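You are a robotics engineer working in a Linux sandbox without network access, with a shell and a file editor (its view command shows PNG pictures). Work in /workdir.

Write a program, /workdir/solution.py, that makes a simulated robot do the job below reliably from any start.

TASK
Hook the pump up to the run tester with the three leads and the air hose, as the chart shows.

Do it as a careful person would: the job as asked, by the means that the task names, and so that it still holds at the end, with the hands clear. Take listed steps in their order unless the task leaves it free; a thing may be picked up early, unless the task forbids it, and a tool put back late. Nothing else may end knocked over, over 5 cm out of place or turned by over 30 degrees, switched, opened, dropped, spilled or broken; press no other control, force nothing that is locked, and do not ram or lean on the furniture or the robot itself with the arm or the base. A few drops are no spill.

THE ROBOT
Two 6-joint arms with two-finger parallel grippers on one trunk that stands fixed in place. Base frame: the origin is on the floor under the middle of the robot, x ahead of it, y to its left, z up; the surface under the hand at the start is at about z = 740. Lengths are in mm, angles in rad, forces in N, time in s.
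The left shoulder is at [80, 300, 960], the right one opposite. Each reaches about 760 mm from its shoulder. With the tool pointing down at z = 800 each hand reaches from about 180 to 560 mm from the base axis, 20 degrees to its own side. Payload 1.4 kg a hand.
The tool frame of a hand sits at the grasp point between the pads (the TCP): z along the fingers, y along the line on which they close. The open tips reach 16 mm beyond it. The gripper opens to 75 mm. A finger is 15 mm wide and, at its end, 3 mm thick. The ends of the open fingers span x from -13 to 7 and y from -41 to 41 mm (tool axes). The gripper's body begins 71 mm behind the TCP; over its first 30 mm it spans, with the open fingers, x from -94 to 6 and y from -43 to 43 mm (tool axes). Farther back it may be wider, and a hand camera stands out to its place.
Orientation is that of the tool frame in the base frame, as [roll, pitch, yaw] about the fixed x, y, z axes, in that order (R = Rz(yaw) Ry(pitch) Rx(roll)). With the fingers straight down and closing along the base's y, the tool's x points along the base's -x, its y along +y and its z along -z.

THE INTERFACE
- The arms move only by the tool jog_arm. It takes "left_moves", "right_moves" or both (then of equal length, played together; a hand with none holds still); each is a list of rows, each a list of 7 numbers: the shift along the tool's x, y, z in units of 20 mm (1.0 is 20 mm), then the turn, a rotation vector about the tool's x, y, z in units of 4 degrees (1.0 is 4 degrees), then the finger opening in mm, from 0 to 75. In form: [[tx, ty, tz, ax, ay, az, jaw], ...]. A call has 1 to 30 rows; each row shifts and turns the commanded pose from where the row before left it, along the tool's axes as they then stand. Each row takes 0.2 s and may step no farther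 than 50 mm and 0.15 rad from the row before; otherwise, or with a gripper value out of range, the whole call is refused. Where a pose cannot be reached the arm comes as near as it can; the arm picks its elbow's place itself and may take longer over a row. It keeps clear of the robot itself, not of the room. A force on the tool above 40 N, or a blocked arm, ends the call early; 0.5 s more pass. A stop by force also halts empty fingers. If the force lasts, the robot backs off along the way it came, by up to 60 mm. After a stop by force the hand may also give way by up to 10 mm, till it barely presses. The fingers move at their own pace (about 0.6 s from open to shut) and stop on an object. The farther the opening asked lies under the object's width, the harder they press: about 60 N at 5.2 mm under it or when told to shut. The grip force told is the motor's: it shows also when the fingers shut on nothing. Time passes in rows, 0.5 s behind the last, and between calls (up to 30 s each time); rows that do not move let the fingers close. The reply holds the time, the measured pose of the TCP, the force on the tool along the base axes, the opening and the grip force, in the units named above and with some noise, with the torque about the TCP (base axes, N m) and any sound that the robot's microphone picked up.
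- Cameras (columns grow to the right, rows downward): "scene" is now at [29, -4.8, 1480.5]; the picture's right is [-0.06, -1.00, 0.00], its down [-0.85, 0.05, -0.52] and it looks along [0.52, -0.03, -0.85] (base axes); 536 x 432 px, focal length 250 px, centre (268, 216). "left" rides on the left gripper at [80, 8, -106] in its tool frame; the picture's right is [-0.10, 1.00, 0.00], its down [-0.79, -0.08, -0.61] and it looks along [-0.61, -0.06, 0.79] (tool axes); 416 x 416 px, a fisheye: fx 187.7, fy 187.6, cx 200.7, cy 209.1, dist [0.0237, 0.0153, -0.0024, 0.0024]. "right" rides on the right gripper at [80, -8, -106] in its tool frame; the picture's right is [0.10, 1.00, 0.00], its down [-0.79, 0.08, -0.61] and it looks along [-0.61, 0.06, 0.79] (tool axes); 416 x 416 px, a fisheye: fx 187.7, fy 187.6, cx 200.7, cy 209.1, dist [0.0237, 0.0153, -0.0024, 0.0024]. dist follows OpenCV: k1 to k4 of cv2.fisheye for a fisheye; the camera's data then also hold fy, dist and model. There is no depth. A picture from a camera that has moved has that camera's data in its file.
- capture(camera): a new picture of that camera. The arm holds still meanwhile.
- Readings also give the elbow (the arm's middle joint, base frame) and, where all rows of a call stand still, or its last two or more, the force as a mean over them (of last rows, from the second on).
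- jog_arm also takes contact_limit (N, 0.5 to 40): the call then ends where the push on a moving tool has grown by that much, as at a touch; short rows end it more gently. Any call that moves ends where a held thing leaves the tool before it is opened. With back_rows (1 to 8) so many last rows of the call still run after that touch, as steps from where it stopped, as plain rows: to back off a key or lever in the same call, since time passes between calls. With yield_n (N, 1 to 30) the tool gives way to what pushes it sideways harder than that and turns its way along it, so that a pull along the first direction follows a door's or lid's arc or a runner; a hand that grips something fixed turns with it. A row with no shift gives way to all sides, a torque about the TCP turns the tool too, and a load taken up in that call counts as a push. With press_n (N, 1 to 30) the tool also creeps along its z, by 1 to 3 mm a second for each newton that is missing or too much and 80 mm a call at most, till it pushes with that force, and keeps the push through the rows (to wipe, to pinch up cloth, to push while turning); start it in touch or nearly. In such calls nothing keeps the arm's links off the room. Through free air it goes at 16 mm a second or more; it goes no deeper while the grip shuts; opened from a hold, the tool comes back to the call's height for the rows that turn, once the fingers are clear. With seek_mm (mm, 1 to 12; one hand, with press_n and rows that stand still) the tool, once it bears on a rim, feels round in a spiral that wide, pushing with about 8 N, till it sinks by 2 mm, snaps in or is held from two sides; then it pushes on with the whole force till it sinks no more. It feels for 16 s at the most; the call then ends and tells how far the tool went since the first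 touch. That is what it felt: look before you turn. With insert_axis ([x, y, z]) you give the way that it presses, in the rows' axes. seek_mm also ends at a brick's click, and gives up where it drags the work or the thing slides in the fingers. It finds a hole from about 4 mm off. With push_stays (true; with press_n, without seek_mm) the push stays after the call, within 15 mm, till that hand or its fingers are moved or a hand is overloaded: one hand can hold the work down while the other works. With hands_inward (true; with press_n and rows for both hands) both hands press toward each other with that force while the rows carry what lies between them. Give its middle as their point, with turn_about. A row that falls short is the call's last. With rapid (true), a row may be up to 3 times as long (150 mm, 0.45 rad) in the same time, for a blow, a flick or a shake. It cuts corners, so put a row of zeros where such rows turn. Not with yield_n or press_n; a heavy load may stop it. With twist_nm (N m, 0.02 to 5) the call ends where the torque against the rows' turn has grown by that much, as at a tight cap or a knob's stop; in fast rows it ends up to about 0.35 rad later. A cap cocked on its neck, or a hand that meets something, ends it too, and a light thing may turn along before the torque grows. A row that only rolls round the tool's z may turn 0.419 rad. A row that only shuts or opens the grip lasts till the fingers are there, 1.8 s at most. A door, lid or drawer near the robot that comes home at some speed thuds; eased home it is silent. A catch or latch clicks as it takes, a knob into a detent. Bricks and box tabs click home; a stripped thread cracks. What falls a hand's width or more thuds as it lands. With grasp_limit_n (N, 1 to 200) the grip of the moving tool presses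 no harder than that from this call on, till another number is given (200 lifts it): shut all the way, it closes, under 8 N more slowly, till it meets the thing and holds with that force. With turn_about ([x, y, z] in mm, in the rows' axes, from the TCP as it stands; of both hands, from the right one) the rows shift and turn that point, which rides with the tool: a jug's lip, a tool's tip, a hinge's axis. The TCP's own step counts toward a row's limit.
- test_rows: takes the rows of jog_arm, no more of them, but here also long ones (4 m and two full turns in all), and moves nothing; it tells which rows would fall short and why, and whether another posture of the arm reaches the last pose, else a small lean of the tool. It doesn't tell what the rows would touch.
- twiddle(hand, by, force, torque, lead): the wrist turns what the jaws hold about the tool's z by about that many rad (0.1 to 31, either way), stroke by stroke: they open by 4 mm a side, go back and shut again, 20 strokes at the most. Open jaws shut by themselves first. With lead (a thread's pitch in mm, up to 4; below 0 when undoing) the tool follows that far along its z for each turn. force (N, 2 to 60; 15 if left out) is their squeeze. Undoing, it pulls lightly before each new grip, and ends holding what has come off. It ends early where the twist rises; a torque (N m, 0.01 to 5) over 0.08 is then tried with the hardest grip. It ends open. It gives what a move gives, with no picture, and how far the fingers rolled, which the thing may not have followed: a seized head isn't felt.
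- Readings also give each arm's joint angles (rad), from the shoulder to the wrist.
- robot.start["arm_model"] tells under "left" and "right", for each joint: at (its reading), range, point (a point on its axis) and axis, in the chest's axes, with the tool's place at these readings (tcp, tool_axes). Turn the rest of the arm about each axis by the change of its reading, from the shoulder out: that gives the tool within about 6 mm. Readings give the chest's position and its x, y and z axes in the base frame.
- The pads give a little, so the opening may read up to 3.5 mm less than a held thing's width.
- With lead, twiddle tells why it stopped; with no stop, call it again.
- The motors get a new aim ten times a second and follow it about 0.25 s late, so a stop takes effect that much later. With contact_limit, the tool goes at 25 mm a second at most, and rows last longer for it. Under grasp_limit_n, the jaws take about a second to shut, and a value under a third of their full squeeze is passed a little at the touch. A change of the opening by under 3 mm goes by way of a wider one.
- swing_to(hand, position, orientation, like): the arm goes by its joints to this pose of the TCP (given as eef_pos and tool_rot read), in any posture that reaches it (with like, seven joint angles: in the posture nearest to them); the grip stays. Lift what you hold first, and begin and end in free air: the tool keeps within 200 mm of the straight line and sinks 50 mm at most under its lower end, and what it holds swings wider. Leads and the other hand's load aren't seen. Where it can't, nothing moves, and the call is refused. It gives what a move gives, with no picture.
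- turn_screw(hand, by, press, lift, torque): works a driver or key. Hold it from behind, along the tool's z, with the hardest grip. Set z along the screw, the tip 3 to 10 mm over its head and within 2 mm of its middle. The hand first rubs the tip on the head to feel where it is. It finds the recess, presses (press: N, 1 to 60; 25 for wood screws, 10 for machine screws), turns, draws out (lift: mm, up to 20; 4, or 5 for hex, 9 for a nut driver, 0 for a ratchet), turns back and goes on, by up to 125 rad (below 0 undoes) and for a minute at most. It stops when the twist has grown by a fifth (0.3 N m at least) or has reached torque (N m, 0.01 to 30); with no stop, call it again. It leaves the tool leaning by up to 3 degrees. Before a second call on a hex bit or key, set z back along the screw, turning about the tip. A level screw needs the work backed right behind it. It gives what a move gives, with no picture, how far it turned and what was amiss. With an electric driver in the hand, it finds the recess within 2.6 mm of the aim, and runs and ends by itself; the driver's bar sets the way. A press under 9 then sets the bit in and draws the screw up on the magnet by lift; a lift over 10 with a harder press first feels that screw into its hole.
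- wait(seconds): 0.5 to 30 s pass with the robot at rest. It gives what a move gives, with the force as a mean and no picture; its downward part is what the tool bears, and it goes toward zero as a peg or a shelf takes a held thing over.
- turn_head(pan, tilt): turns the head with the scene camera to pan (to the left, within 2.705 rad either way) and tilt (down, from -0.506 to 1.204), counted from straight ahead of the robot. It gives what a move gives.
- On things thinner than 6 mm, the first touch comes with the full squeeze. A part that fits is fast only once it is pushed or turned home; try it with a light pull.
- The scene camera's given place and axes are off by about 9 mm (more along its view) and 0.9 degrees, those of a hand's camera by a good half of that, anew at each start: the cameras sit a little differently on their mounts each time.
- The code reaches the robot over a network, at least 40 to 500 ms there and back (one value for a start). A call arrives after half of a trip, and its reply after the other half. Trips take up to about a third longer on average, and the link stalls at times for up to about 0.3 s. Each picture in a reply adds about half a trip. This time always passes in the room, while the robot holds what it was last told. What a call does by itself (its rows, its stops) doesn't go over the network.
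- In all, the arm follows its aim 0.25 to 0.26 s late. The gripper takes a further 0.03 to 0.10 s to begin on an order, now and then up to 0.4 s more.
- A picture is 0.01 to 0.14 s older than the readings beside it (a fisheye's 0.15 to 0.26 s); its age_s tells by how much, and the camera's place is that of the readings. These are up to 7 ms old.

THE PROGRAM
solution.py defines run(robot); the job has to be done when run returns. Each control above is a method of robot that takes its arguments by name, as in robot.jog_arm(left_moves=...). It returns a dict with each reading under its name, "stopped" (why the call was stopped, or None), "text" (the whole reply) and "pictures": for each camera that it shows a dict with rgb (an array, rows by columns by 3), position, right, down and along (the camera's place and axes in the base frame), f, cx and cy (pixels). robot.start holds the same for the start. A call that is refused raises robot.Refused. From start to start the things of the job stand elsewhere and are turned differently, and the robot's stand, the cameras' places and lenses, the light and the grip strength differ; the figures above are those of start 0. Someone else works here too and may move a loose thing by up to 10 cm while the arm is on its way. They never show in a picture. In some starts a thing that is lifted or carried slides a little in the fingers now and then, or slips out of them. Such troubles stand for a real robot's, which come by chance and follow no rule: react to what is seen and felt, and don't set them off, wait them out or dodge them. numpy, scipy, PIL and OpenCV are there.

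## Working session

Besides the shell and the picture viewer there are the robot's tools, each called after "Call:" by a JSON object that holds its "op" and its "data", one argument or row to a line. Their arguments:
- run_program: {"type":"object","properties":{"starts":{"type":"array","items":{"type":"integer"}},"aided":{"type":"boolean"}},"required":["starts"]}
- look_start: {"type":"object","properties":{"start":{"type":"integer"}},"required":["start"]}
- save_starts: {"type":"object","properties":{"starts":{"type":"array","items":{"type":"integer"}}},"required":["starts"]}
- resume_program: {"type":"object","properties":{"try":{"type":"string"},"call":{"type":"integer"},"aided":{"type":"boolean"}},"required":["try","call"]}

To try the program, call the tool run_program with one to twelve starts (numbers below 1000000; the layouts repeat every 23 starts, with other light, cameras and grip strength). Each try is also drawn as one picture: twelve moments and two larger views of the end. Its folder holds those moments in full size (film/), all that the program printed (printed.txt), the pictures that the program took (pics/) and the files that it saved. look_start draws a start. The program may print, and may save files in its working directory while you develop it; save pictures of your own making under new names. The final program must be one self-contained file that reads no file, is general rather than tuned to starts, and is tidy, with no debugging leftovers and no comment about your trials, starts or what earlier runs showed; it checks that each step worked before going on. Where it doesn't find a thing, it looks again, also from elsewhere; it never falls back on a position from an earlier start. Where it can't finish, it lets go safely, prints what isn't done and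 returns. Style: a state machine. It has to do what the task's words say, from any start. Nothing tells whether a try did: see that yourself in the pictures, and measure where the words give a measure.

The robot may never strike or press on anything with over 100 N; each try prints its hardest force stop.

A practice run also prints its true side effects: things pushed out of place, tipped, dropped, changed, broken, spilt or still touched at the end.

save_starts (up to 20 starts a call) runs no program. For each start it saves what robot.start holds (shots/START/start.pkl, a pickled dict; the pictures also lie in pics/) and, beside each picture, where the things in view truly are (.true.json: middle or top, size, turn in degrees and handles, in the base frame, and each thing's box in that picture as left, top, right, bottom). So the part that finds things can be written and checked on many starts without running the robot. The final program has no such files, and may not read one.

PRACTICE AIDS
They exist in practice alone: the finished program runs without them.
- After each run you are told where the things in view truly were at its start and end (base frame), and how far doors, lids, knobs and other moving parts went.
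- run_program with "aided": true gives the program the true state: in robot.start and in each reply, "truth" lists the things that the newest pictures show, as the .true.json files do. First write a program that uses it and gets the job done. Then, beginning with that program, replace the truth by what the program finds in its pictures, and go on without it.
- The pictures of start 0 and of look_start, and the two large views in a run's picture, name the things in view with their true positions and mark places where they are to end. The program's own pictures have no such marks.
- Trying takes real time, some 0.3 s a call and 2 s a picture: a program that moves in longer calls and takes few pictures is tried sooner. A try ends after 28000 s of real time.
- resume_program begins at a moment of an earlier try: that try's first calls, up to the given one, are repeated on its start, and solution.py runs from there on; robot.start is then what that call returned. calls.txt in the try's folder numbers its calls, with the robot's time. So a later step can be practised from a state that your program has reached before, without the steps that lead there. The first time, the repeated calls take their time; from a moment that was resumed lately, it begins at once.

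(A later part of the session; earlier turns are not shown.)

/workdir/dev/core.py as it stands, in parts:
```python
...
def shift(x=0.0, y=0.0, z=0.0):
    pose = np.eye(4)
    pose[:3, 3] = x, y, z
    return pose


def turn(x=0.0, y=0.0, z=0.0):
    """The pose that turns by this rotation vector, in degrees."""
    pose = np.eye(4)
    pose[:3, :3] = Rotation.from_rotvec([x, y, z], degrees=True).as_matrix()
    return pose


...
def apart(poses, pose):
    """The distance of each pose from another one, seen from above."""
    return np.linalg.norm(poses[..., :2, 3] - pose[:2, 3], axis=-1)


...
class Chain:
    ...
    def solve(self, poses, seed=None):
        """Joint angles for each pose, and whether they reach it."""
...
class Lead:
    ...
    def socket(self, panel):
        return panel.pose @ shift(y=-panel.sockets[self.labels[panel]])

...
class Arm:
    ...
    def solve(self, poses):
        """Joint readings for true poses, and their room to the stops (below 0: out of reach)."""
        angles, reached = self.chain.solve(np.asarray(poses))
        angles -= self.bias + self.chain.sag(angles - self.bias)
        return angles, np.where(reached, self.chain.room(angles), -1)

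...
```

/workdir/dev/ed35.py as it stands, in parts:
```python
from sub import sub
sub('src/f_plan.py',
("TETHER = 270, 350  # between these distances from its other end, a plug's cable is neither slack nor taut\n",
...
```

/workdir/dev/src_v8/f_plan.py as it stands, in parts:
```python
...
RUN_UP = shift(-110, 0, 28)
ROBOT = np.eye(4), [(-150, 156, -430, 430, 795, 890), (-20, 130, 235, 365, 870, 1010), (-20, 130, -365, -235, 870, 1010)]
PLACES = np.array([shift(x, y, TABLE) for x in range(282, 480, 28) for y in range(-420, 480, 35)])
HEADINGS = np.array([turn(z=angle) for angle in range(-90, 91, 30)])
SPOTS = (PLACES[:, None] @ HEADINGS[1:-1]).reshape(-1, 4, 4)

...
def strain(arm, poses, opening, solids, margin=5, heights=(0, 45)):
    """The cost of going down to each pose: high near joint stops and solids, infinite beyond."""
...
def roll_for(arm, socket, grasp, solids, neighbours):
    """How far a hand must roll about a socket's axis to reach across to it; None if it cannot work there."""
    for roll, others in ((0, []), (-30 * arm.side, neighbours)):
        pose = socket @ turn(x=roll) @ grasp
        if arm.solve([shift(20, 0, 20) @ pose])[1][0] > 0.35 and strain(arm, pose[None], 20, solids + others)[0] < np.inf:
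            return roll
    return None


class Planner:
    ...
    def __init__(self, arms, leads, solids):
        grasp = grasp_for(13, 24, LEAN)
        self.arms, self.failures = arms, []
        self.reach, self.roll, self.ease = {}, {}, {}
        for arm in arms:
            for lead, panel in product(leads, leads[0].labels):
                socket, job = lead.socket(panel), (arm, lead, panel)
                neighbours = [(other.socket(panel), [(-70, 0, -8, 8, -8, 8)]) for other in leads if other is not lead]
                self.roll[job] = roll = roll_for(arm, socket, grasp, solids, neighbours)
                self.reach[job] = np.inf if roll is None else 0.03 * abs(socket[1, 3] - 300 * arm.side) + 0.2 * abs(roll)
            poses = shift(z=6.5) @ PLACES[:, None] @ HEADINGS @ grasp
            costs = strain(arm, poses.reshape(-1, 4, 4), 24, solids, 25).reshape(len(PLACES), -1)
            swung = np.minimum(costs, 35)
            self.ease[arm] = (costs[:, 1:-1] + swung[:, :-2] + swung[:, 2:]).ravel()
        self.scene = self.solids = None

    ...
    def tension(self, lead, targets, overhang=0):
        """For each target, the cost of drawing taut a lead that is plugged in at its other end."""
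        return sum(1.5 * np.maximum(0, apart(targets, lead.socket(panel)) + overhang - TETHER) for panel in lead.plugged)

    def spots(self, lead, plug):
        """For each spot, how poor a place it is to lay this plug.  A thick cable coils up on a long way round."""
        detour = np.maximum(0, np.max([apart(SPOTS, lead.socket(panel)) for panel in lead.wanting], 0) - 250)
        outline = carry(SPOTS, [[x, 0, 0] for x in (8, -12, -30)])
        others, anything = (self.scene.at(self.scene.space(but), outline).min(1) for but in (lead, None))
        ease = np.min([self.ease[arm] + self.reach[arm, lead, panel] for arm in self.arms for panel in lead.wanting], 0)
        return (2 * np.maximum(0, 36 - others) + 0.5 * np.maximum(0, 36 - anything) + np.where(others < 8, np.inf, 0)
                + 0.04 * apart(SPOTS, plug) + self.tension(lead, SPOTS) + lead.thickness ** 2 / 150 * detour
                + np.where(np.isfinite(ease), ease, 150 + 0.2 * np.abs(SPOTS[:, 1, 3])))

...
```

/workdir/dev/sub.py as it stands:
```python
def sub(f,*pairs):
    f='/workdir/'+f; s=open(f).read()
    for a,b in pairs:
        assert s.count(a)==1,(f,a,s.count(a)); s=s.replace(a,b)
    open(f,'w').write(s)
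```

```bash
cd /workdir && cat src/b_geom.py src/c_panel.py
```

```text
# ---------------------------------------------------------------- geometry

def shift(x=0.0, y=0.0, z=0.0):
    pose = np.eye(4)
    pose[:3, 3] = x, y, z
    return pose


def turn(x=0.0, y=0.0, z=0.0):
    """The pose that turns by this rotation vector, in degrees."""
    pose = np.eye(4)
    pose[:3, :3] = Rotation.from_rotvec([x, y, z], degrees=True).as_matrix()
    return pose


def rotvec(pose):
    return Rotation.from_matrix(pose[..., :3, :3]).as_rotvec(degrees=True)


def inv(pose):
    return np.linalg.inv(pose)


def carry(pose, points):
    return np.asarray(points, float) @ np.swapaxes(pose[..., :3, :3], -1, -2) + (
        pose[..., None, :3, 3] if pose.ndim > 2 else pose[:3, 3])


def from_axes(axes, place):
    left, _, right = np.linalg.svd(np.array(axes, float).T)
    pose = shift(*place)
    pose[:3, :3] = left @ right
    return pose


def heading(pose):
    return np.degrees(np.arctan2(pose[1, 0], pose[0, 0]))


def distance(a, b):
    return np.linalg.norm(a[:3, 3] - b[:3, 3])


def hand(lean=0.0, roll=0.0):
    """Tool axes for fingers that lean toward x, rolled about x, camera behind."""
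    return turn(x=roll) @ turn(y=-lean) @ np.diag([-1.0, 1.0, -1.0, 1.0])


def line(a, b, step, least=0):
    """Poses on the straight way from a (left out) to b, at most step apart."""
    spin = rotvec(inv(a) @ b)
    count = int(max(distance(a, b) / step, np.linalg.norm(spin) / 6, least)) + 1
    return np.array([shift(*(b - a)[:3, 3] * part) @ a @ turn(*spin * part)
                     for part in np.arange(1, count + 1) / count])


def apart(poses, pose):
    """The distance of each pose from another one, seen from above."""
    return np.linalg.norm(poses[..., :2, 3] - pose[:2, 3], axis=-1)


def shaded(eyes, points, solids):
    """Whether a solid stands in each line of sight.  Solids are (frame, boxes)."""
    hit = False
    for frame, boxes in solids:
        start = carry(inv(frame), eyes)[..., None]
        ray = carry(inv(frame), points)[..., None] - start + 1e-9
        for box in np.reshape(boxes, (-1, 3, 2)):
            ends = (box - start) / ray
            hit = hit | (np.maximum(ends.min(-1).max(-1), 0) < np.minimum(ends.max(-1).min(-1), 1))
    return hit


class Chain:
    """Kinematics of one arm, for many postures at once."""
    JOINTS = [0, 1, 3, 4, 5, 6]
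    GIVE = np.array([0, 4e-5, 3e-5, 0, 0, 0])  # rad for each mm of the hand's lever
    USUAL_LEVERS = np.array([0, 330, 200, 0, 0, 0])

    def __init__(self, model, chest):
        self.zero, self.limits, point, axis = (
            np.array(model[key], float)[self.JOINTS] for key in ('at', 'range', 'point', 'axis'))
        self.limits[2, 0] = 0.35  # a straighter elbow does not follow its orders
        self.point = point + chest
        self.axis = axis / np.linalg.norm(axis, axis=1, keepdims=True)
        self.skew = np.cross(np.eye(3), self.axis[:, None])
        self.tool = from_axes(model['tool_axes'], np.add(model['tcp'], chest))

    def links(self, angles):
        """Tool poses, and a point on each joint's axis and that axis."""
        change = (np.atleast_2d(angles) - self.zero)[..., None, None]
        steps = np.tile(np.eye(4), (len(change), 6, 1, 1))
        steps[..., :3, :3] += np.sin(change) * self.skew + (1 - np.cos(change)) * (self.skew @ self.skew)
        steps[..., :3, 3] = self.point - (steps[..., :3, :3] @ self.point[..., None])[..., 0]
        for joint in range(1, 6):
            steps[:, joint] = steps[:, joint - 1] @ steps[:, joint]
        points = (steps[..., :3, :3] @ self.point[..., None])[..., 0] + steps[..., :3, 3]
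        axes = (steps[..., :3, :3] @ self.axis[..., None])[..., 0]
        return steps[:, 5] @ self.tool, points, axes

    def forward(self, angles):
        poses = self.links(angles)[0]
        return poses if np.ndim(angles) > 1 else poses[0]

    def sag(self, angles):
        """How much more than usual the arm's weight bends shoulder and elbow, unnoticed by the motors."""
        poses, points, axes = self.links(angles)
        levers = np.cross(carry(poses, [[-15, 0, -90]]) - points, axes)[..., 2]
        return (self.GIVE * (levers - self.USUAL_LEVERS)).reshape(np.shape(angles))

    def solve(self, poses, seed=None):
        """Joint angles for each pose, and whether they reach it."""
        wrist = carry(poses, [[0, 0, -166]])[:, 0] - self.point[0]
        angles = np.tile([0.0, 0.6, 1.4, 0.5, 1.57, 0.0], (len(poses), 1))
        angles[:, 0] = np.arctan2(wrist[:, 1], wrist[:, 0]) * self.axis[0, 2]
        if seed is not None:
            angles[:] = seed
        miss = np.full(len(poses), np.inf)
        busy = np.arange(len(poses))
        for _ in range(30):
            tool, points, axes = self.links(angles[busy])
            goal = poses[busy]
            error = np.hstack([goal[:, :3, 3] - tool[:, :3, 3],
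                               150 * np.radians(rotvec(goal[:, :3, :3] @ tool[:, :3, :3].transpose(0, 2, 1)))])
            miss[busy] = np.linalg.norm(error, axis=1)
            slope = np.concatenate([np.cross(axes, tool[:, None, :3, 3] - points), 150 * axes], 2)
            step = np.linalg.solve(slope @ slope.transpose(0, 2, 1) + 10 * np.eye(6), slope @ error[..., None])[..., 0]
            step /= np.maximum(1, np.abs(step).max(1, keepdims=True) / 0.5)
            angles[busy] = np.clip(angles[busy] + step, self.limits[:, 0] - 0.15, self.limits[:, 1] + 0.15)
            busy = busy[miss[busy] > 0.02]
            if not len(busy):
                break
        return angles, miss < 0.5

    def room(self, angles):
        """How far the joint nearest to its stop is from it."""
        return np.minimum(angles - self.limits[:, 0], self.limits[:, 1] - angles).min(-1)


# ------------------------------------------------------------------ cameras

class View:
    """A picture with its lens and the camera's pose."""

    def __init__(self, picture):
        self.rgb = picture['rgb'].astype(np.float32)
        self.pose = from_axes([picture[key] for key in ('right', 'down', 'along')], picture['position'])
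        self.focal = np.array([picture['f'], picture.get('fy', picture['f'])])
        self.centre = np.array([picture['cx'], picture['cy']])
        self.fisheye = picture.get('dist')
        self.free = np.ones(self.rgb.shape[:2], np.float32)

    def image_of(self, local):
        """Pixels of points given in the camera's axes."""
        if self.fisheye is None:
            return self.centre + self.focal * local[..., :2] / np.maximum(local[..., 2:], 1)
        radius = np.linalg.norm(local[..., :2], axis=-1, keepdims=True) + 1e-9
        angle = np.arctan2(radius, local[..., 2:])
        bent = angle * np.polyval([*self.fisheye[::-1], 1], angle ** 2)
        return self.centre + self.focal * local[..., :2] * bent / radius

    def pixels(self, points):
        return self.image_of(carry(inv(self.pose), points))

    def sample(self, image, points, blend=cv2.INTER_LINEAR):
        """What an image of this view shows at a 2D array of points."""
        return cv2.remap(image, self.pixels(points).astype(np.float32), None, blend)

    def pixel_size(self, point):
        return np.linalg.norm(point - self.pose[:3, 3]) / self.focal[0]


def blur(image, sigma):
    return cv2.GaussianBlur(image, (0, 0), sigma) if sigma > 0.2 else image


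def gray(rgb):
    return rgb @ np.array([0.3, 0.59, 0.11], np.float32)


# ------------------------------------------------------------------- panels

class Panel:
    """A front panel.  Its frame is that of its leftmost socket."""

    def __init__(self, face, left, top, sockets, height, solids):
        picture = cv2.imdecode(np.frombuffer(base64.b64decode(face), np.uint8), cv2.IMREAD_COLOR)
        self.rgb = picture[..., ::-1].astype(np.float32)
        self.left, self.top, self.sockets, self.height, self.solids = left, top, sockets, height, solids
        self.points = self.grid(1)
        self.middle = self.points.mean((0, 1))
        self.pose = None

    def grid(self, step, wide=0, high=0):
        rows, columns = self.rgb.shape[:2]
        z, y = np.meshgrid(self.top - np.arange(-high, rows + high, step),
                           self.left - np.arange(-wide, columns + wide, step), indexing='ij')
        return np.stack([np.zeros_like(y), y, z], -1).astype(float)

    def search(self, view, guesses, wide, high):
        """The best match within wide and high of any guessed pose, and its score."""
        size = view.pixel_size(guesses[len(guesses) // 2][:3, 3])
        step = max(2, int(size))
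        face = blur(self.rgb, 0.8 * size)[::step, ::step]
        points = self.grid(step, wide, high)
        best = -1, None
        for guess in guesses:
            scores = cv2.matchTemplate(view.sample(view.rgb, carry(guess, points)), face, cv2.TM_CCOEFF_NORMED)
            _, score, _, (column, row) = cv2.minMaxLoc(scores)
            if score > best[0]:
                best = score, guess @ shift(0, wide - column * step, high - row * step)
        return best

    def align(self, view, pose, blurs, trust=0.0):
        """Fit the face to the picture; trust holds its turn near the given one."""
        start = pose
        for sigma in blurs:
            image = blur(gray(view.rgb), sigma)
            size = view.pixel_size(carry(pose, self.middle))
            face = blur(gray(self.rgb), np.sqrt(max(0, (sigma ** 2 + 0.4) * size ** 2 - 0.4)))
            down, across = np.gradient(face)
            ridge = cv2.Laplacian(blur(face, 0.8), -1)
            weights = np.ones_like(face)
            for _ in range(12):
                world = carry(pose, self.points)
                seen = view.sample(view.free, world) > 0.99
                if seen.mean() < 0.15:
                    return pose, 0.0
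                points, value, weight = self.points[seen], face[seen], weights[seen]
                found = view.sample(image, world, cv2.INTER_CUBIC)[seen]
                plane = np.column_stack([np.ones(len(points)), points[:, 1:] / 100])
                light = np.column_stack([plane * value[:, None], plane, ridge[seen]])
                for _ in range(2):
                    gains = np.linalg.lstsq(light * weight[:, None], found * weight, rcond=None)[0]
                    error = found - light @ gains
                    spread = 2.2 * np.median(np.abs(error)) + 0.12 * abs(gains[0]) * value.std() + 0.1
                    weight = 1 / (1 + (error / spread) ** 2)
                weights[seen] = weight
                sight = points - (inv(pose) @ view.pose)[:3, 3]
                slope = np.column_stack([np.zeros(len(points)), across[seen], down[seen]])
                slope[:, 0] = -(slope * sight).sum(1) / sight[:, 0]
                slope *= (plane @ gains[:3])[:, None]
                system = np.hstack([slope, np.radians(np.cross(points, slope)), light]) * (weight / spread)[:, None]
                hold = trust * np.eye(3, system.shape[1], 3)
                step = np.linalg.lstsq(np.vstack([system, hold]),
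                                       np.r_[error * weight / spread, trust * rotvec(inv(pose) @ start)], rcond=None)[0]
                pose = pose @ shift(*step[:3]) @ turn(*step[3:6])
                if np.abs(step[:6]).max() < 0.02:
                    break
        covariance = np.cov(found, value, aweights=weight)
        match = covariance[0, 1] / np.sqrt(covariance[0, 0] * covariance[1, 1] + 1e-9)
        return pose, match


def make_panels():
    """Solids are boxes in the panel's frame: x from, to, y from, to, z from, to."""
    pump = Panel(PUMP_FACE, 18, 33, {'U1': 0, 'U2': 28, 'Z2': 56, 'OUT': 88}, 60,
                 [(0, 120, -110, 20, -60, 36), (-10, 125, -162, 62, -60, -46), (8, 120, -160, 52, -60, 170)])
    tester = Panel(TESTER_FACE, 32, 84, {'START': 0, 'LINE': 36, 'NEUTRAL': 72, 'FLOW': 120}, 62,
                   [(0, 190, -158, 36, -62, 90), (15, 110, 30, 60, -62, 0)])
    return pump, tester
```

```bash
cd /workdir && cat src/d_plugs.py; cut -c1-200 src/y_faces.py | head -20; ls dev; cat dev/stat.py dev/sub.py dev/build.py
```

```text
# -------------------------------------------------------------------- leads

PIN = 14.0
MAT = np.array([65, 120, 115], np.float32)
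MAT_HUE = np.array([-0.478, -0.043], np.float32)


@dataclass(eq=False)
class Lead:
    """A lead or hose: its hue beside the mat's, its plugs' outline, its two sockets and how far it juts from them."""
    name: str
    hue: tuple
    outline: tuple
    labels: dict
    jut: float = 38
    plugged: set = field(default_factory=set)
    phantoms: list = field(default_factory=list)
    setbacks: int = 0

    @property
    def radius(self):
        return max(self.outline[1])

    @property
    def thickness(self):
        return 2 * self.outline[1][-1]

    @property
    def wanting(self):
        return [panel for panel in self.labels if panel not in self.plugged]

    def socket(self, panel):
        return panel.pose @ shift(y=-panel.sockets[self.labels[panel]])

    def tint(self, hues, spread=0.17):
        """From 0 to 1: how much of this lead's colour each pixel holds."""
        ratio = (hues[..., 0] + 1j * hues[..., 1]) / complex(*self.hue)
        share = np.clip(1.5 * ratio.real - 0.25, 0, 1) * np.clip(2.2 - np.abs(np.angle(ratio)) / spread, 0, 1)
        return share.astype(np.float32)


def make_leads(pump, tester):
    """The chart.  An outline is the radius at distances behind the shoulder."""
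    banana = (0, 24, 28, 36, 38), (6.5, 6.5, 3, 3, 2)
    coupling = (0, 4, 5, 17, 18, 24, 27, 36), (6.5, 6.5, 8, 8, 6.5, 6.5, 4, 3.5)
    return [Lead('red lead', (1.35, 0.07), banana, {pump: 'U1', tester: 'LINE'}),
            Lead('blue lead', (0.19, 0.76), banana, {pump: 'U2', tester: 'NEUTRAL'}),
            Lead('purple lead', (0.68, 0.6), banana, {pump: 'Z2', tester: 'START'}),
            Lead('air hose', (0.41, -0.72), coupling, {pump: 'OUT', tester: 'FLOW'}, 90)]


def hues_of(rgb):
    """Each pixel's colour, less its brightness, counted from the mat's."""
    return (rgb[..., [0, 2]] - rgb[..., 1:2]) / (rgb.mean(-1, keepdims=True) + 15) - MAT_HUE


def corners(box):
    return np.array(list(product(*np.reshape(box, (3, 2)))), float)


def filled(vertices):
    """Points on all the lines between the corners of a convex part."""
    first, second = np.triu_indices(len(vertices), 1)
    part = np.array([0.25, 0.5, 0.75])[:, None, None]
    points = np.vstack([vertices, *(vertices[first] * part + vertices[second] * (1 - part))])
    return points[np.sort(np.unique(np.round(points / 12), axis=0, return_index=True)[1])]


def blot(mask, pixels):
    cv2.fillConvexPoly(mask, cv2.convexHull(pixels.round().astype(np.int32)), 0)


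class Ground:
    """A piece of the table as a view shows it, seen from above at 1 px a mm."""

    def __init__(self, view, low, high, leads, solids):
        self.view, self.low = view, np.round(low)
        y, x = np.mgrid[0:int(high[1] - low[1]), 0:int(high[0] - low[0])]
        points = np.stack([x + self.low[0], y + self.low[1], np.full(x.shape, TABLE + 7)], -1)
        rgb = np.maximum(view.sample(view.rgb, points, cv2.INTER_CUBIC), 0)
        self.seen = view.sample(view.free, points) > 0.99
        green = self.seen & (rgb[..., 1] > 1.3 * rgb[..., 0]) & (np.abs(rgb[..., 2] / (rgb[..., 1] + 1) - 0.96) < 0.2)
        self.balance = MAT / np.median(rgb[green], 0) if green.sum() > 500 else np.ones(3, np.float32)
        rgb *= self.balance
        hues = hues_of(rgb)
        self.tints = {lead: lead.tint(hues) for lead in leads}
        self.cables = np.max(list(self.tints.values()), 0)
        self.thin = {lead: cv2.morphologyEx(tint, cv2.MORPH_TOPHAT, cv2.getStructuringElement(
            cv2.MORPH_ELLIPSE, (int(lead.thickness + 4) | 1,) * 2)) for lead, tint in self.tints.items()}
        self.metal = np.clip((rgb.min(2) - 75) / 50, 0, 1)
        self.things = (blur(np.linalg.norm(hues, axis=2), 1) > 0.17).astype(np.float32)
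        hidden = shaded(view.pose[:3, 3], points[::3, ::3], solids)
        self.open = blur(cv2.resize(1 - hidden.astype(np.float32), x.shape[::-1]), 7)
        self.open *= blur(green.astype(np.float32), 12) > 0.1

    def at(self, image, points, beyond=0.0):
        """What a map holds at a 2D array of points."""
        return cv2.remap(image, (points[..., :2] - self.low).astype(np.float32), None, cv2.INTER_LINEAR,
                         borderValue=beyond)

    def space(self, lead=None):
        """The distance from the nearest thing, leaving out a lead."""
        taken = self.things > 0.5
        if lead:
            taken &= cv2.dilate(self.tints[lead], np.ones((9, 9))) < 0.2
        return cv2.distanceTransform((~taken & self.seen).astype(np.uint8), cv2.DIST_L2, 5)

    def crowding(self, handle, width, opening, span):
        """From 0 to 1: how plainly a cable lies where fingertips that span a handle would come down and close."""
        near = width / 2 + 1.5 + self.view.pixel_size(handle[:3, 3])
        along, across = np.mgrid[span[0] - 2:span[1] + 2, near:max(near + 2, opening / 2 + 4) + 0.1]
        shares = [self.at(self.cables, carry(handle, np.stack([along, side * across, 0 * along], -1))) for side in (1, -1)]
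        return np.clip(2 * max(blur(share, 1.5).max() for share in shares) - 0.35, 0, 1)

    def plugs(self, lead):
        """The lead's plugs that lie here, as (score, pose), the best first."""
        smooth = blur(self.tints[lead], 4.5)
        peaks = (smooth == cv2.dilate(smooth, np.ones((15, 15)))) & (smooth > 0.33) & (self.open > 0.25)
        crossed = np.max([thin for other, thin in self.thin.items() if other is not lead], 0)
        found = [self.fit_plug(lead, self.low + [column, row], crossed)
                 for row, column in sorted(np.argwhere(peaks), key=lambda peak: -smooth[tuple(peak)])[:14]]
        kept = []
        for score, pose in sorted(found, key=lambda plug: -plug[0]):
            if score > 0.45 and all(distance(pose @ shift(-12), other @ shift(-12)) > 11 for _, other in kept):
                kept.append((score, pose))
        return kept

    def loose_plugs(self, lead):
        """The likeliest plugs, as many as the lead has loose, less those that a close look has ruled out."""
        return [pose for score, pose in self.plugs(lead)
                if score > 0.6 and all(distance(pose, phantom) > 25 for phantom in lead.phantoms)][:len(lead.wanting)]

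    def fit_plug(self, lead, middle, crossed):
        """The best match of a plug near a place.

        A misfit counts less where a cable plainly crosses, and more where the mat shows through, as in a loop.
        """
        size = self.view.pixel_size(np.r_[middle, TABLE])
        least = self.tints[lead] * self.seen
        most = np.where(self.seen, least - np.float32(max(0, 0.75 - size / 4)) * self.thin[lead], 0.6)
        across, along = np.mgrid[-12:12.1:1.5, -42:16.1:1.5]
        soft = np.hypot(0.55 * size, 0.5) / 1.5
        radius = np.interp(-along, *lead.outline)
        body = blur(np.clip((radius - np.abs(across)) / 1.5 + 0.5, 0, 1) * np.clip(0.5 - along / 1.5, 0, 1), soft).ravel()
        pin = blur(((np.abs(across) < 2.5) & (along > 1) & (along < PIN)).astype(float), soft).ravel()
        pin = pin / pin.sum() - (along.ravel() > 0) / (along > 0).sum()
        weights = np.where((np.abs(across) > lead.radius + 1) | (along < -36), 0.45, 1 + (along > 2)).ravel()
        local = (along + 12 + 1j * across).ravel()
        place, angle = complex(*middle), 0.0
        for reach, angles in ((5, np.arange(0, 360, 15)), (2.4, np.arange(-9, 10, 3)), (0.8, np.arange(-3, 4))):
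            steps = np.linspace(-reach, reach, 5)
            places, angles = (a.ravel() for a in np.meshgrid(place + (steps + 1j * steps[:, None]), angle + angles))
            points = places[:, None] + np.exp(1j * np.radians(angles))[:, None] * local
            points = np.stack([points.real, points.imag], -1)
            misfit = (np.maximum(body - self.at(least, points), 0) ** 2 * (1 - 0.7 * self.at(crossed, points))
                      + np.maximum(self.at(most, points, 0.6) - body, 0) ** 2)
            scores = (0.85 - misfit @ weights / (body ** 2 @ weights)
                      + np.clip(self.at(self.metal, points) @ pin, 0, 0.5) * 0.5)
            best = scores.argmax()
            place, angle = places[best], angles[best]
        core = points[best:best + 1, body > 0.92]
        cover = self.at(least, core) + 2 * self.at(crossed, core) + self.at(1 - np.float32(self.seen), core)
        hollow = np.maximum(1 - cover / 0.6, 0).mean()
        return (scores[best] - 1.5 * min(hollow, 0.12),
                shift(place.real, place.imag, TABLE + lead.radius) @ turn(z=angle) @ shift(12))

    def trail(self, lead, plug):
        """Points along the cable that leaves a plug, as far as it can be followed."""
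        tint, bends = np.minimum(blur(self.tints[lead], 1.2), 0.4), np.arange(-24, 25, 3)
        turns, ahead = np.array([turn(z=bend) for bend in bends]), np.outer(np.arange(4, 25, 3), [-1, 0, 0])
        poses, lost = [plug @ shift(-32)], 0
        while len(poses) < 32 and lost < 3:
            shares = self.at(tint, carry(poses[-1] @ turns, ahead)).mean(1)
            best = (shares - 0.002 * np.abs(bends)).argmax()
            poses.append(poses[-1] @ turns[best] @ shift(-8))
            lost = lost + 1 if shares[best] < 0.08 else 0
        return np.array(poses)

    def strands(self, lead):
        """Handles along the lead's cable: poses like those of a plug lying in its place."""
        tint = blur(self.tints[lead], 1.5) * (self.open > 0.9)
        down, across = np.gradient(tint)
        double = blur(across ** 2 - down ** 2, 6) + 2j * blur(across * down, 6)
        straight = np.abs(double) > 0.6 * blur(across ** 2 + down ** 2, 6)
        middles = np.argwhere((tint > 0.25) & straight & (tint >= cv2.dilate(tint, np.ones((3, 3))) - 0.03))
        kept = []
        for row, column in sorted(middles, key=lambda middle: -tint[tuple(middle)]):
            if all(np.hypot(row - other[0], column - other[1]) > 22 for other in kept):
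                kept.append((row, column))
        return [shift(*self.low + [column, row], TABLE + lead.thickness / 2)
                @ turn(z=np.angle(double[row, column], deg=True) / 2 + 90) @ shift(12) for row, column in kept]


def dip(pitch):
    """The pose that turns a plug pin down about the rear of its body."""
    return shift(-21) @ turn(y=pitch) @ shift(21)


def gap_of(view, balance, lead, socket):
    """How far a plug stands out of a socket, by its front edge as seen from above; None if it is not there."""
    x, y = np.mgrid[-22:14:0.25, -3:4:1.5]
    rgb = view.sample(view.rgb, carry(socket, np.stack([x, y, 0 * x], -1))) * balance
    if lead.tint(hues_of(rgb))[x < -5].mean() < 0.15:
        return None
    colour = blur((rgb[..., [0, 2]] - rgb[..., 1:2]) @ np.add(lead.hue, MAT_HUE), 4).mean(1)
    edge = x[40 + np.diff(colour[40:]).argmin(), 0]
    return 0.9 * lead.radius - lead.outline[0][np.argmax(lead.outline[1])] - edge


def seat_of(view, balance, lead, plug):
    """How far a held plug's rear lies above its expected place, by its outline; None if it is not there."""
    z, y = np.mgrid[20:-20:-0.25, 15:-15:-0.25]
    rgb = view.sample(view.rgb, carry(plug, np.stack([0 * z - 12, y, z], -1)), cv2.INTER_CUBIC)
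    rgb, core = np.maximum(rgb, 0) * balance, np.hypot(y, z + 1) < 6
    if lead.tint(hues_of(rgb), 0.27)[core].mean() < 0.3:  # wide, for the mat tinges its underside
        return None
    colour = np.add(lead.hue, MAT_HUE)
    share = (rgb[..., [0, 2]] - rgb[..., 1:2]) @ colour / (colour @ colour) / (rgb.mean(-1) + 40)
    share = np.clip(share / max(np.percentile(share[core], 30), 0.1), 0, 1).astype(np.float32)
    eye = (inv(plug) @ view.pose)[:3, 3]
    z, y, along = z[24:-24, 12:-12, None], y[24:-24, 12:-12, None], np.arange(0, 30, 2)
    sights = np.outer(along, [-1, 0, 0]) - eye
    scales = (-12 - eye[0]) / sights[:, 0]
    discs = eye + sights * scales[:, None]
    outline = (np.interp(along, *lead.outline) * scales - np.hypot(y - discs[:, 1], z - discs[:, 2])).max(-1)
    fits = []
    for inside in (outline - 0.4, outline, outline + 0.4):
        edge = inside * np.exp(-inside ** 2)
        edge = np.where(edge > 0, edge / edge[edge > 0].sum(), -edge / edge[edge < 0].sum())
        _, score, _, (_, row) = cv2.minMaxLoc(cv2.matchTemplate(share, edge.astype(np.float32), cv2.TM_CCORR))
        fits.append((score, 6 - row / 4))
    return max(fits)[1]


# --------------------------------------------- the two front panels, 1 px a mm

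PUMP_FACE = """
/9j/4AAQSkZJRgABAQAAAQABAAD/2wBDAAYEBQYFBAYGBQYHBwYIChAKCgkJChQODwwQFxQYGBcUFhYaHSUfGhsjHBYWICwgIyYnKSopGR8tMC0oMCUo
KSj/2wBDAQcHBwoIChMKChMoGhYaKCgoKCgoKCgoKCgoKCgoKCgoKCgoKCgoKCgoKCgoKCgoKCgoKCgoKCgoKCgoKCgoKCj/wAARCAAwAH8DASIAAhEB
AxEB/8QAHAAAAQUBAQEAAAAAAAAAAAAABQABAgMGBAcI/8QAMxAAAQMEAQMCBQMBCQAAAAAAAQIDBAAFBhESEyExB1EUFkFhkxVVcSIXMjVSY4GhscH/
xAAaAQEAAgMBAAAAAAAAAAAAAAAAAgMBBAUG/8QAIxEAAgIBAwMFAAAAAAAAAAAAAAECEQMEEzEFElIUMlGRsf/aAAwDAQACEQMRAD8AyPp9ZpGW5H+m
LuLkUdNTnUCeXj6arc2701jzrxcrZHyWV8Tb+PW3GGv6hsaPKgHoASfUAkjywv8A8r0gTF4nn+SS7lAnORbkhpUd2Owp0KKUkFJ14NSKmzAPYxZ2LK9c
3sqmpYaeWxwEPa1KT50AfH3o8z6WCTYRdIuRyFMqY66AqOASOOxvvXbFaftPpVdGbjAlpnXRchcdhEdTi08z2CtD+n/ethicxMr06Q0GZLLsaF0XUvsq
bIUEd9bHegs8qawdlrCo2R3PIJTLLqUlTbccLIJOh9aIXX05iWt+1sysmmBdyXwZ1GBG9b79+1aKRbJd39CokaAyt6SGUOBtI7q4q2QPvqlPuDmVX/FP
062XJCLW4ZEtUiOpsI0nXEb8n+KCzDwcYtU27s29GRXRvruKZYfdg8WnVjyEq33olM9M3Y+WwLKL88UyY63i6WhtPE+NUfsl2GSZmzOv8O5RUxXyi3Qk
w1htB8dRata3WouwV/arYux7wX/+xSxZ5lkWDxMfeWibeb0tCUdRTrMDm2kfdW64X8bsrMGDKTkN1f8AjEF1ppqAVL4Dyoj6Ct96i30y8hYx6WzcWrKg
B2Y6xGWvr/UNggePeqsyy8ORbfbrDCmxYklstuzRBWVMtDsUpGt7NLABiemUW446q8W7Jn345ZU6jbAG9A9jXnGIW97IbuuE7OWwlKCorCd+K+krCzAj
YAtm0IkJhtRnEpMhsoWTo7JBr539MGFSchmR0nipyO4kK9ia1Ndklj08pxdNFmFKU0mG2MStkh9TLeUcnU72OA768696scwqA1HZfXkqg09vpq6f97Xt
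RcWW5zINstq7emKYaiVSeQ0oaPjXfvVtrtV0LloiyYXRat61KU8VghY+mhXlH1HUc7v4dHZh4mbRi0CTGkqt+RrkOMoKykN+1ZzHn1uFwPOFQB13r1W3
25+BZ76H2gjqrcWgjXdJFeQ2EaQ9v/NXe6DrsmaU++VpGnrMSilSB9uuMy2SfiLdJdjP61zbVo6oocyyU+b5P/MaAnzS1s6Hmuyawe+c8l3/AI7cPzKq
LmYZG42pC75PUhQ0QXj3FB3GHG08lpGvB0Qdfz7VVQBmJlN/hx0MRbxOZZQNJQh0gAfarTmWS/vtw/MqgNTaZW6CUAaHkk6H/NAG/nLJSO99uH5jXOvJ
b45Mblru0xUltJSh0unkkHyAaErSUKKVAgjsQaagD4zLJQdi+3D8xpDMslG9Xy4d/wDWNAANnQHc1a4w42nkoDXg6IOv5oAuvLchcQpC71OUhQ0QXToi
__pycache__
aims.py
ana_fr.py
ana_k.py
ana_k2.py
brief.py
build.py
cand
cands.py
core.py
det
detcache.py
deteval.py
detset.py
ed28.py
ed29.py
ed35.py
ed35b.py
endpics.py
exp1.py
exp_fr.py
exp_hose.py
exp_ins.py
exp_k.py
exp_obs.py
exp_rep.py
final.sh
harness.py
held.py
held2.pkl
held3.npy
held3.pkl
kin.py
lib.py
mk.sh
mktpl.py
mont.py
panel.py
perc.py
plot.py
pm.py
pulls.npy
restore.py
seed.pkl
show.py
solution_v6.py
solution_v8.py
src_v1
src_v2
src_v3
src_v4
src_v5
src_v6
src_v7a
src_v7b
src_v8
stat.py
sub.py
sv.py
t1.py
t10.py
t100.py
t101.py
t102.py
t103.py
t104.py
t11.py
t12.py
t13.py
t14.py
t15.py
t16.py
t2.py
t20.py
t21.py
t22.py
t23.py
t24.py
t25.py
t3.py
t30.py
t31.py
t4.py
t40.py
t41.py
t42.py
t5.py
t50.py
t51.py
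t52.py
t53.py
t6.py
t60.py
t61.py
t62.pkl
t62.py
t63.pkl
t63.py
t64.py
t65.py
t66.py
t67.pkl
t67.py
t68.py
t69.py
t7.py
t70.py
t71.py
t8.py
t80.py
t81.py
t82.py
t83.py
t84.py
t85.py
t86.py
t87.py
t88.py
t89.py
t9.py
t90.py
t91.py
t92.py
t93.py
t94.py
t95.py
t96.py
t97.py
t98.py
t99.py
tplH.pkl
tpl_pump.pkl
trace_job.py
vw.py
import sys,re,glob,numpy as np,collections
C=collections.defaultdict(collections.Counter)
for a in sys.argv[1:]:
  for d in sorted(glob.glob(f'/workdir/runs/{a}*')):
    txt=open(d+'/out.txt').read()
    for blk in txt.split('== survey')[1:]:
        m=re.search(r'== (?:inspect|search) #\d+ t=\d+ real=\d+ (\w+)',blk)
        if not m: continue
        c=C['hose' if m[1]=='air' else 'lead']; c['rounds']+=1
        if 'no plug of' in blk: c['noplug']+=1
        p=re.search(r'  plan (\w+) .*\n(?: +true d \[([^\]]*)\])?',blk)
        if p:
            c[p[1]]+=1
            ph=p[1]!='pull' and p[2] and np.linalg.norm(np.array(p[2].split(),float)[:2]-[8,0])>22
            if ph: c['phantom plan']+=1
            elif 'pick: ' in blk: c['pickfail '+p[1]]+=1
        for k in ('does not show','askew','is caught','== release','not between','== search'):
            if k in blk: c[k]+=1
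for k,c in C.items(): print(k,dict(c))
def sub(f,*pairs):
    f='/workdir/'+f; s=open(f).read()
    for a,b in pairs:
        assert s.count(a)==1,(f,a,s.count(a)); s=s.replace(a,b)
    open(f,'w').write(s)
import glob
def build(extra=''):
    return ''.join(open(f).read() for f in sorted(glob.glob('/workdir/src/*.py')))
if __name__=='__main__':
    open('/workdir/dev/core.py','w').write(build())
```

```bash
cd /workdir/dev && cat > ed37.py <<'E'
from sub import sub
sub('src/f_plan.py',
 ("""    for roll, others in ((0, []), (-30 * arm.side, neighbours)):
        pose = socket @ turn(x=roll) @ grasp
        if arm.solve([shift(20, 0, 20) @ pose])[1][0] > 0.35 and strain(arm, pose[None], 20, solids + others)[0] < np.inf:
            return roll
""","""    for roll in -arm.side * np.array([0, 20, 30]):
        pose = socket @ turn(x=roll) @ grasp
        cost = strain(arm, pose[None], 20, solids + neighbours if roll else solids)[0]
        if np.isfinite(cost) and arm.solve([shift(20, 0, 20) @ pose])[1][0] > 0.35:
            return roll
"""),
 ("""                neighbours = [(other.socket(panel), [(-70, 0, -8, 8, -8, 8)]) for other in leads if other is not lead]
""","""                neighbours = [(other.socket(panel), SEATED) for other in leads if other is not lead]
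"""),
 ("""                self.reach[job] = np.inf if roll is None else 0.03 * abs(socket[1, 3] - 300 * arm.side) + 0.2 * abs(roll)
""","""                across = abs(socket[1, 3] - 300 * arm.side)
                self.reach[job] = np.inf if roll is None else 0.03 * across + 0.2 * abs(roll)
"""),
 ("""ROBOT = np.eye(4), [(-150, 156, -430, 430, 795, 890), (-20, 130, 235, 365, 870, 1010), (-20, 130, -365, -235, 870, 1010)]
""","""ROBOT = np.eye(4), [(-150, 156, -430, 430, 795, 890),
                    (-20, 130, 235, 365, 870, 1010), (-20, 130, -365, -235, 870, 1010)]
SEATED = [(-30, 0, -7, 7, -7, 7), (-70, 0, -3, 3, -6, 3)]  # a plug in its socket, and the cable behind it
"""),
 ("""        return (2 * np.maximum(0, 36 - others) + 0.5 * np.maximum(0, 36 - anything) + np.where(others < 8, np.inf, 0)
                + 0.04 * apart(SPOTS, plug) + self.tension(lead, SPOTS) + lead.thickness ** 2 / 150 * detour
""","""        tension = np.maximum(self.tension(lead, SPOTS), self.tension(lead, SPOTS @ shift(-70)))
        return (2 * np.maximum(0, 36 - others) + 0.5 * np.maximum(0, 36 - anything) + np.where(others < 8, np.inf, 0)
                + 0.04 * apart(SPOTS, plug) + tension + lead.thickness ** 2 / 150 * detour
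"""))
E
python3 ed37.py; cat trace_job.py; tail -30 t104.py; grep -h "lift: " ../runs/03[3-6]*/out.txt | sort | uniq -c; awk 'length>120{print FILENAME": "FNR": "length}' ../src/*.py
```

```text
"dev wrapper: runs core.Job with logging"
from harness import *
import core, copy
from core import *
def slim(v):
    w=copy.copy(v); w.rgb=v.rgb.astype('u1'); w.free=v.free.astype('u1'); return w
class Enough(BaseException): pass
STATES='draw_back find_panels calibrate survey search fish inspect pick lift lay_down bring measure enter push reseat withdraw release set_aside put_down get_clear verify give_up'.split()
def main(robot,limit=2500,patch=None):
    sys.stdout=open('out.txt','w',buffering=1); spy=Spy(robot); log=[]; t0=time.time(); job=Job(spy); cur=['']; last={}
    if patch: patch(job,spy)
    def pl(p): return f"{p.kind} {p.arm.name} cost {p.cost:.0f} plug {pstr(p.handle)} open {p.opening} lean {np.degrees(np.arcsin(p.grasp[0,2])):.0f} gx {p.grasp[0,3]:.1f} -> {pstr(p.target) if p.target is not None else job.lead.labels[p.panel]}" if p else 'None'
    def true(P):
        c=(P@shift(-12))[:3,3]; T=[t for t in spy.truth if 'plug' in t['name'] and job.lead.name.split()[0].replace('air','hose') in t['name']]
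        if not T: return ''
        t=min(T,key=lambda t:np.linalg.norm(np.array(t['centre'])-c))
        return f"true d {np.array(t['centre'])-c} z {t['centre'][2]} yaw {t.get('yaw')} tilt {t.get('tilt')}"
    def wrap(cls,name,after=None,state=False):
        f=getattr(cls,name)
        def g(*a,**k):
            if state and name=='survey' and spy.t>limit: raise Enough()
            if state: cur[0]=name; print(f'== {name} #{spy.n} t={spy.t:.0f} real={time.time()-t0:.0f}',job.lead.name)
            try: r=f(*a,**k)
            except Exception as e:
                if state and not isinstance(e,Setback): traceback.print_exc(file=sys.stdout)
                raise
            if after: after(r,*a)
            return r
        g.__name__=name; setattr(cls,name,g)
    def keep(v,who):
        log.append(dict(tag=cur[0],view=slim(v),who=who,n=spy.n,truth=spy.truth,lead=job.lead.name,plan=job.plan and {k:(job.panels.index(x) if k=='panel' and x else x) for k,x in vars(job.plan).items() if k!='arm'},
             panels=[p.pose for p in job.panels],arms=[dict(camera=a.camera,bias=a.bias,fit=a.fit,pose=a.pose,angles=a.angles,balance=a.balance,opening=a.opening) for a in job.arms],plugged=[[job.panels.index(p) for p in l.plugged] for l in job.leads],failures=job.planner and list(job.planner.failures)))
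    wrap(Arm,'look',lambda r,s:keep(r,s.name)); wrap(Job,'look_over',lambda r,s:keep(r,'scene'))
    after=dict(
      calibrate=lambda r,s:[print(' ',a.name,len(a.sightings),a.fit,pstr(p.pose),np.abs(a.tip_errors()).max(1),'misfit %.1f'%np.abs(a.misfit()).max()) for a,p in zip(s.arms,s.panels)],
      survey=lambda r,s:r==s.inspect and print('  aim',s.lead.name,pstr(s.aim[1]),s.aim[0].name),
      search=lambda r,s:r==s.inspect and print('  aim',s.lead.name,pstr(s.aim[1]),s.aim[0].name),
      inspect=lambda r,s:(print('  plan',pl(s.plan)),print('  ',true(s.plan.handle))), fish=lambda r,s:print('  plan',pl(s.plan)),
      pick=lambda r,s:print('  opening',s.plan.arm.opening,'grasp',pstr(s.plan.grasp)),
      set_aside=lambda r,s:s.plan.target is not None and print('  aside',pstr(s.plan.target)),
      measure=lambda r,s:print('  socket',pstr(s.socket),'d',(s.socket-s.lead.socket(s.plan.panel))[:3,3],true(s.held())))
    for n in STATES: wrap(Job,n,after.get(n),True)
    wrap(core,'seat_of',lambda r,*a:print('  held','None' if r is None else 'z%.1f/p0'%r))
    wrap(Panel,'align',lambda r,*a:cur[0]=='measure' and print('  match %.2f'%r[1]))
    wrap(Arm,'touch_down',lambda r,s,goal:(last.update(goal=goal),print('  touch',(s.pose-goal)[:3,3],rotvec(inv(goal)@s.pose))))
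    wrap(Arm,'press',lambda r,s,*a:cur[0]=='pick' and print('  pressed',(s.pose-last['goal'])[:3,3]))
    wrap(Arm,'grip',lambda r,s,*a:cur[0]=='pick' and print('  grip',a,s.opening,spy.last[s.name+'_grasp_force'],(s.pose-last['goal'])[:3,3],spy.last[s.name+'_force']))
    wrap(Arm,'approach',lambda r,s,g,w:print('   settled',pstr(inv(job.socket)@job.held())) if cur[0]=='enter' else print('   came',(s.pose-g)[:3,3]))
    wrap(Job,'bear',lambda r,s,sh,F=0:print('   #%d bear'%spy.n,np.array(sh),F,'->',pstr(inv(job.socket)@job.held()),spy.last[s.plan.arm.name+'_force'],s.plan.arm.opening,s.plan.arm.sounds))
    try: job.run()
    except Enough: print('time cap')
    except Exception: traceback.print_exc(file=sys.stdout)
    finally:
        msg=f"real {time.time()-t0:.0f} t {spy.t:.0f} calls {spy.n} pics {spy.npic} plugged {[len(l.plugged) for l in job.leads]} setbacks {[l.setbacks for l in job.leads]} rounds {job.rounds}"
        print(msg); pickle.dump(log,open('log.pkl','wb')); pickle.dump(({a:b for a,b in robot.start.items() if a!='pictures'},spy.log),open('calls.pkl','wb')); sys.stdout.close(); sys.stdout=sys.__stdout__; print(msg)
from harness import *
from core import *
import glob
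st=pickle.load(open(sorted(glob.glob('/workdir/shots/*/start.pkl'))[0],'rb'))
class R: start=st
arms=[Arm(R,n) for n in ('left','right')]; P=make_panels(); leads=make_leads(*P); grasp=grasp_for(13,24,LEAN)
np.set_printoptions(precision=2)
for x in (483,533):
  for py in (72,122,172,222,272):
    P[0].pose=shift(x,py+50,800); P[1].pose=shift(x,py-240,802)
    for a in arms:
      for l in leads:
        for p in P:
          if (a.name,l.labels[p]) not in (("left","LINE"),("right","U2"),("left","START"),("right","OUT")): continue
          base=[ROBOT,*((p.pose,p.solids) for p in P)]
          sol=[(o.socket(p),[(-30,0,-7,7,-7,7),(-70,0,-3,3,-6,3)]) for o in leads if o is not l]
          out=[]
          for roll in (0,15,20,30):
            pose=l.socket(p)@turn(x=-a.side*roll)@grasp
            q,room=a.solve([shift(20,0,20)@pose,pose])
            out.append(f"{roll}: room {room[0]:5.2f} clr {a.clearance(q[1:],20,base)[0]:3.0f}/{a.clearance(q[1:],20,sol)[0]:3.0f}")
          print(x,py,a.name[0],l.labels[p].ljust(7),int(l.socket(p)[1,3]),' | '.join(out))
      1 lift: the arm does not reach
      8 lift: the cable is caught
../src/d_plugs.py: 114: 123
../src/d_plugs.py: 146: 122
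../src/f_plan.py: 99: 121
../src/f_plan.py: 125: 121
../src/f_plan.py: 150: 122
../src/g_job.py: 295: 121
```

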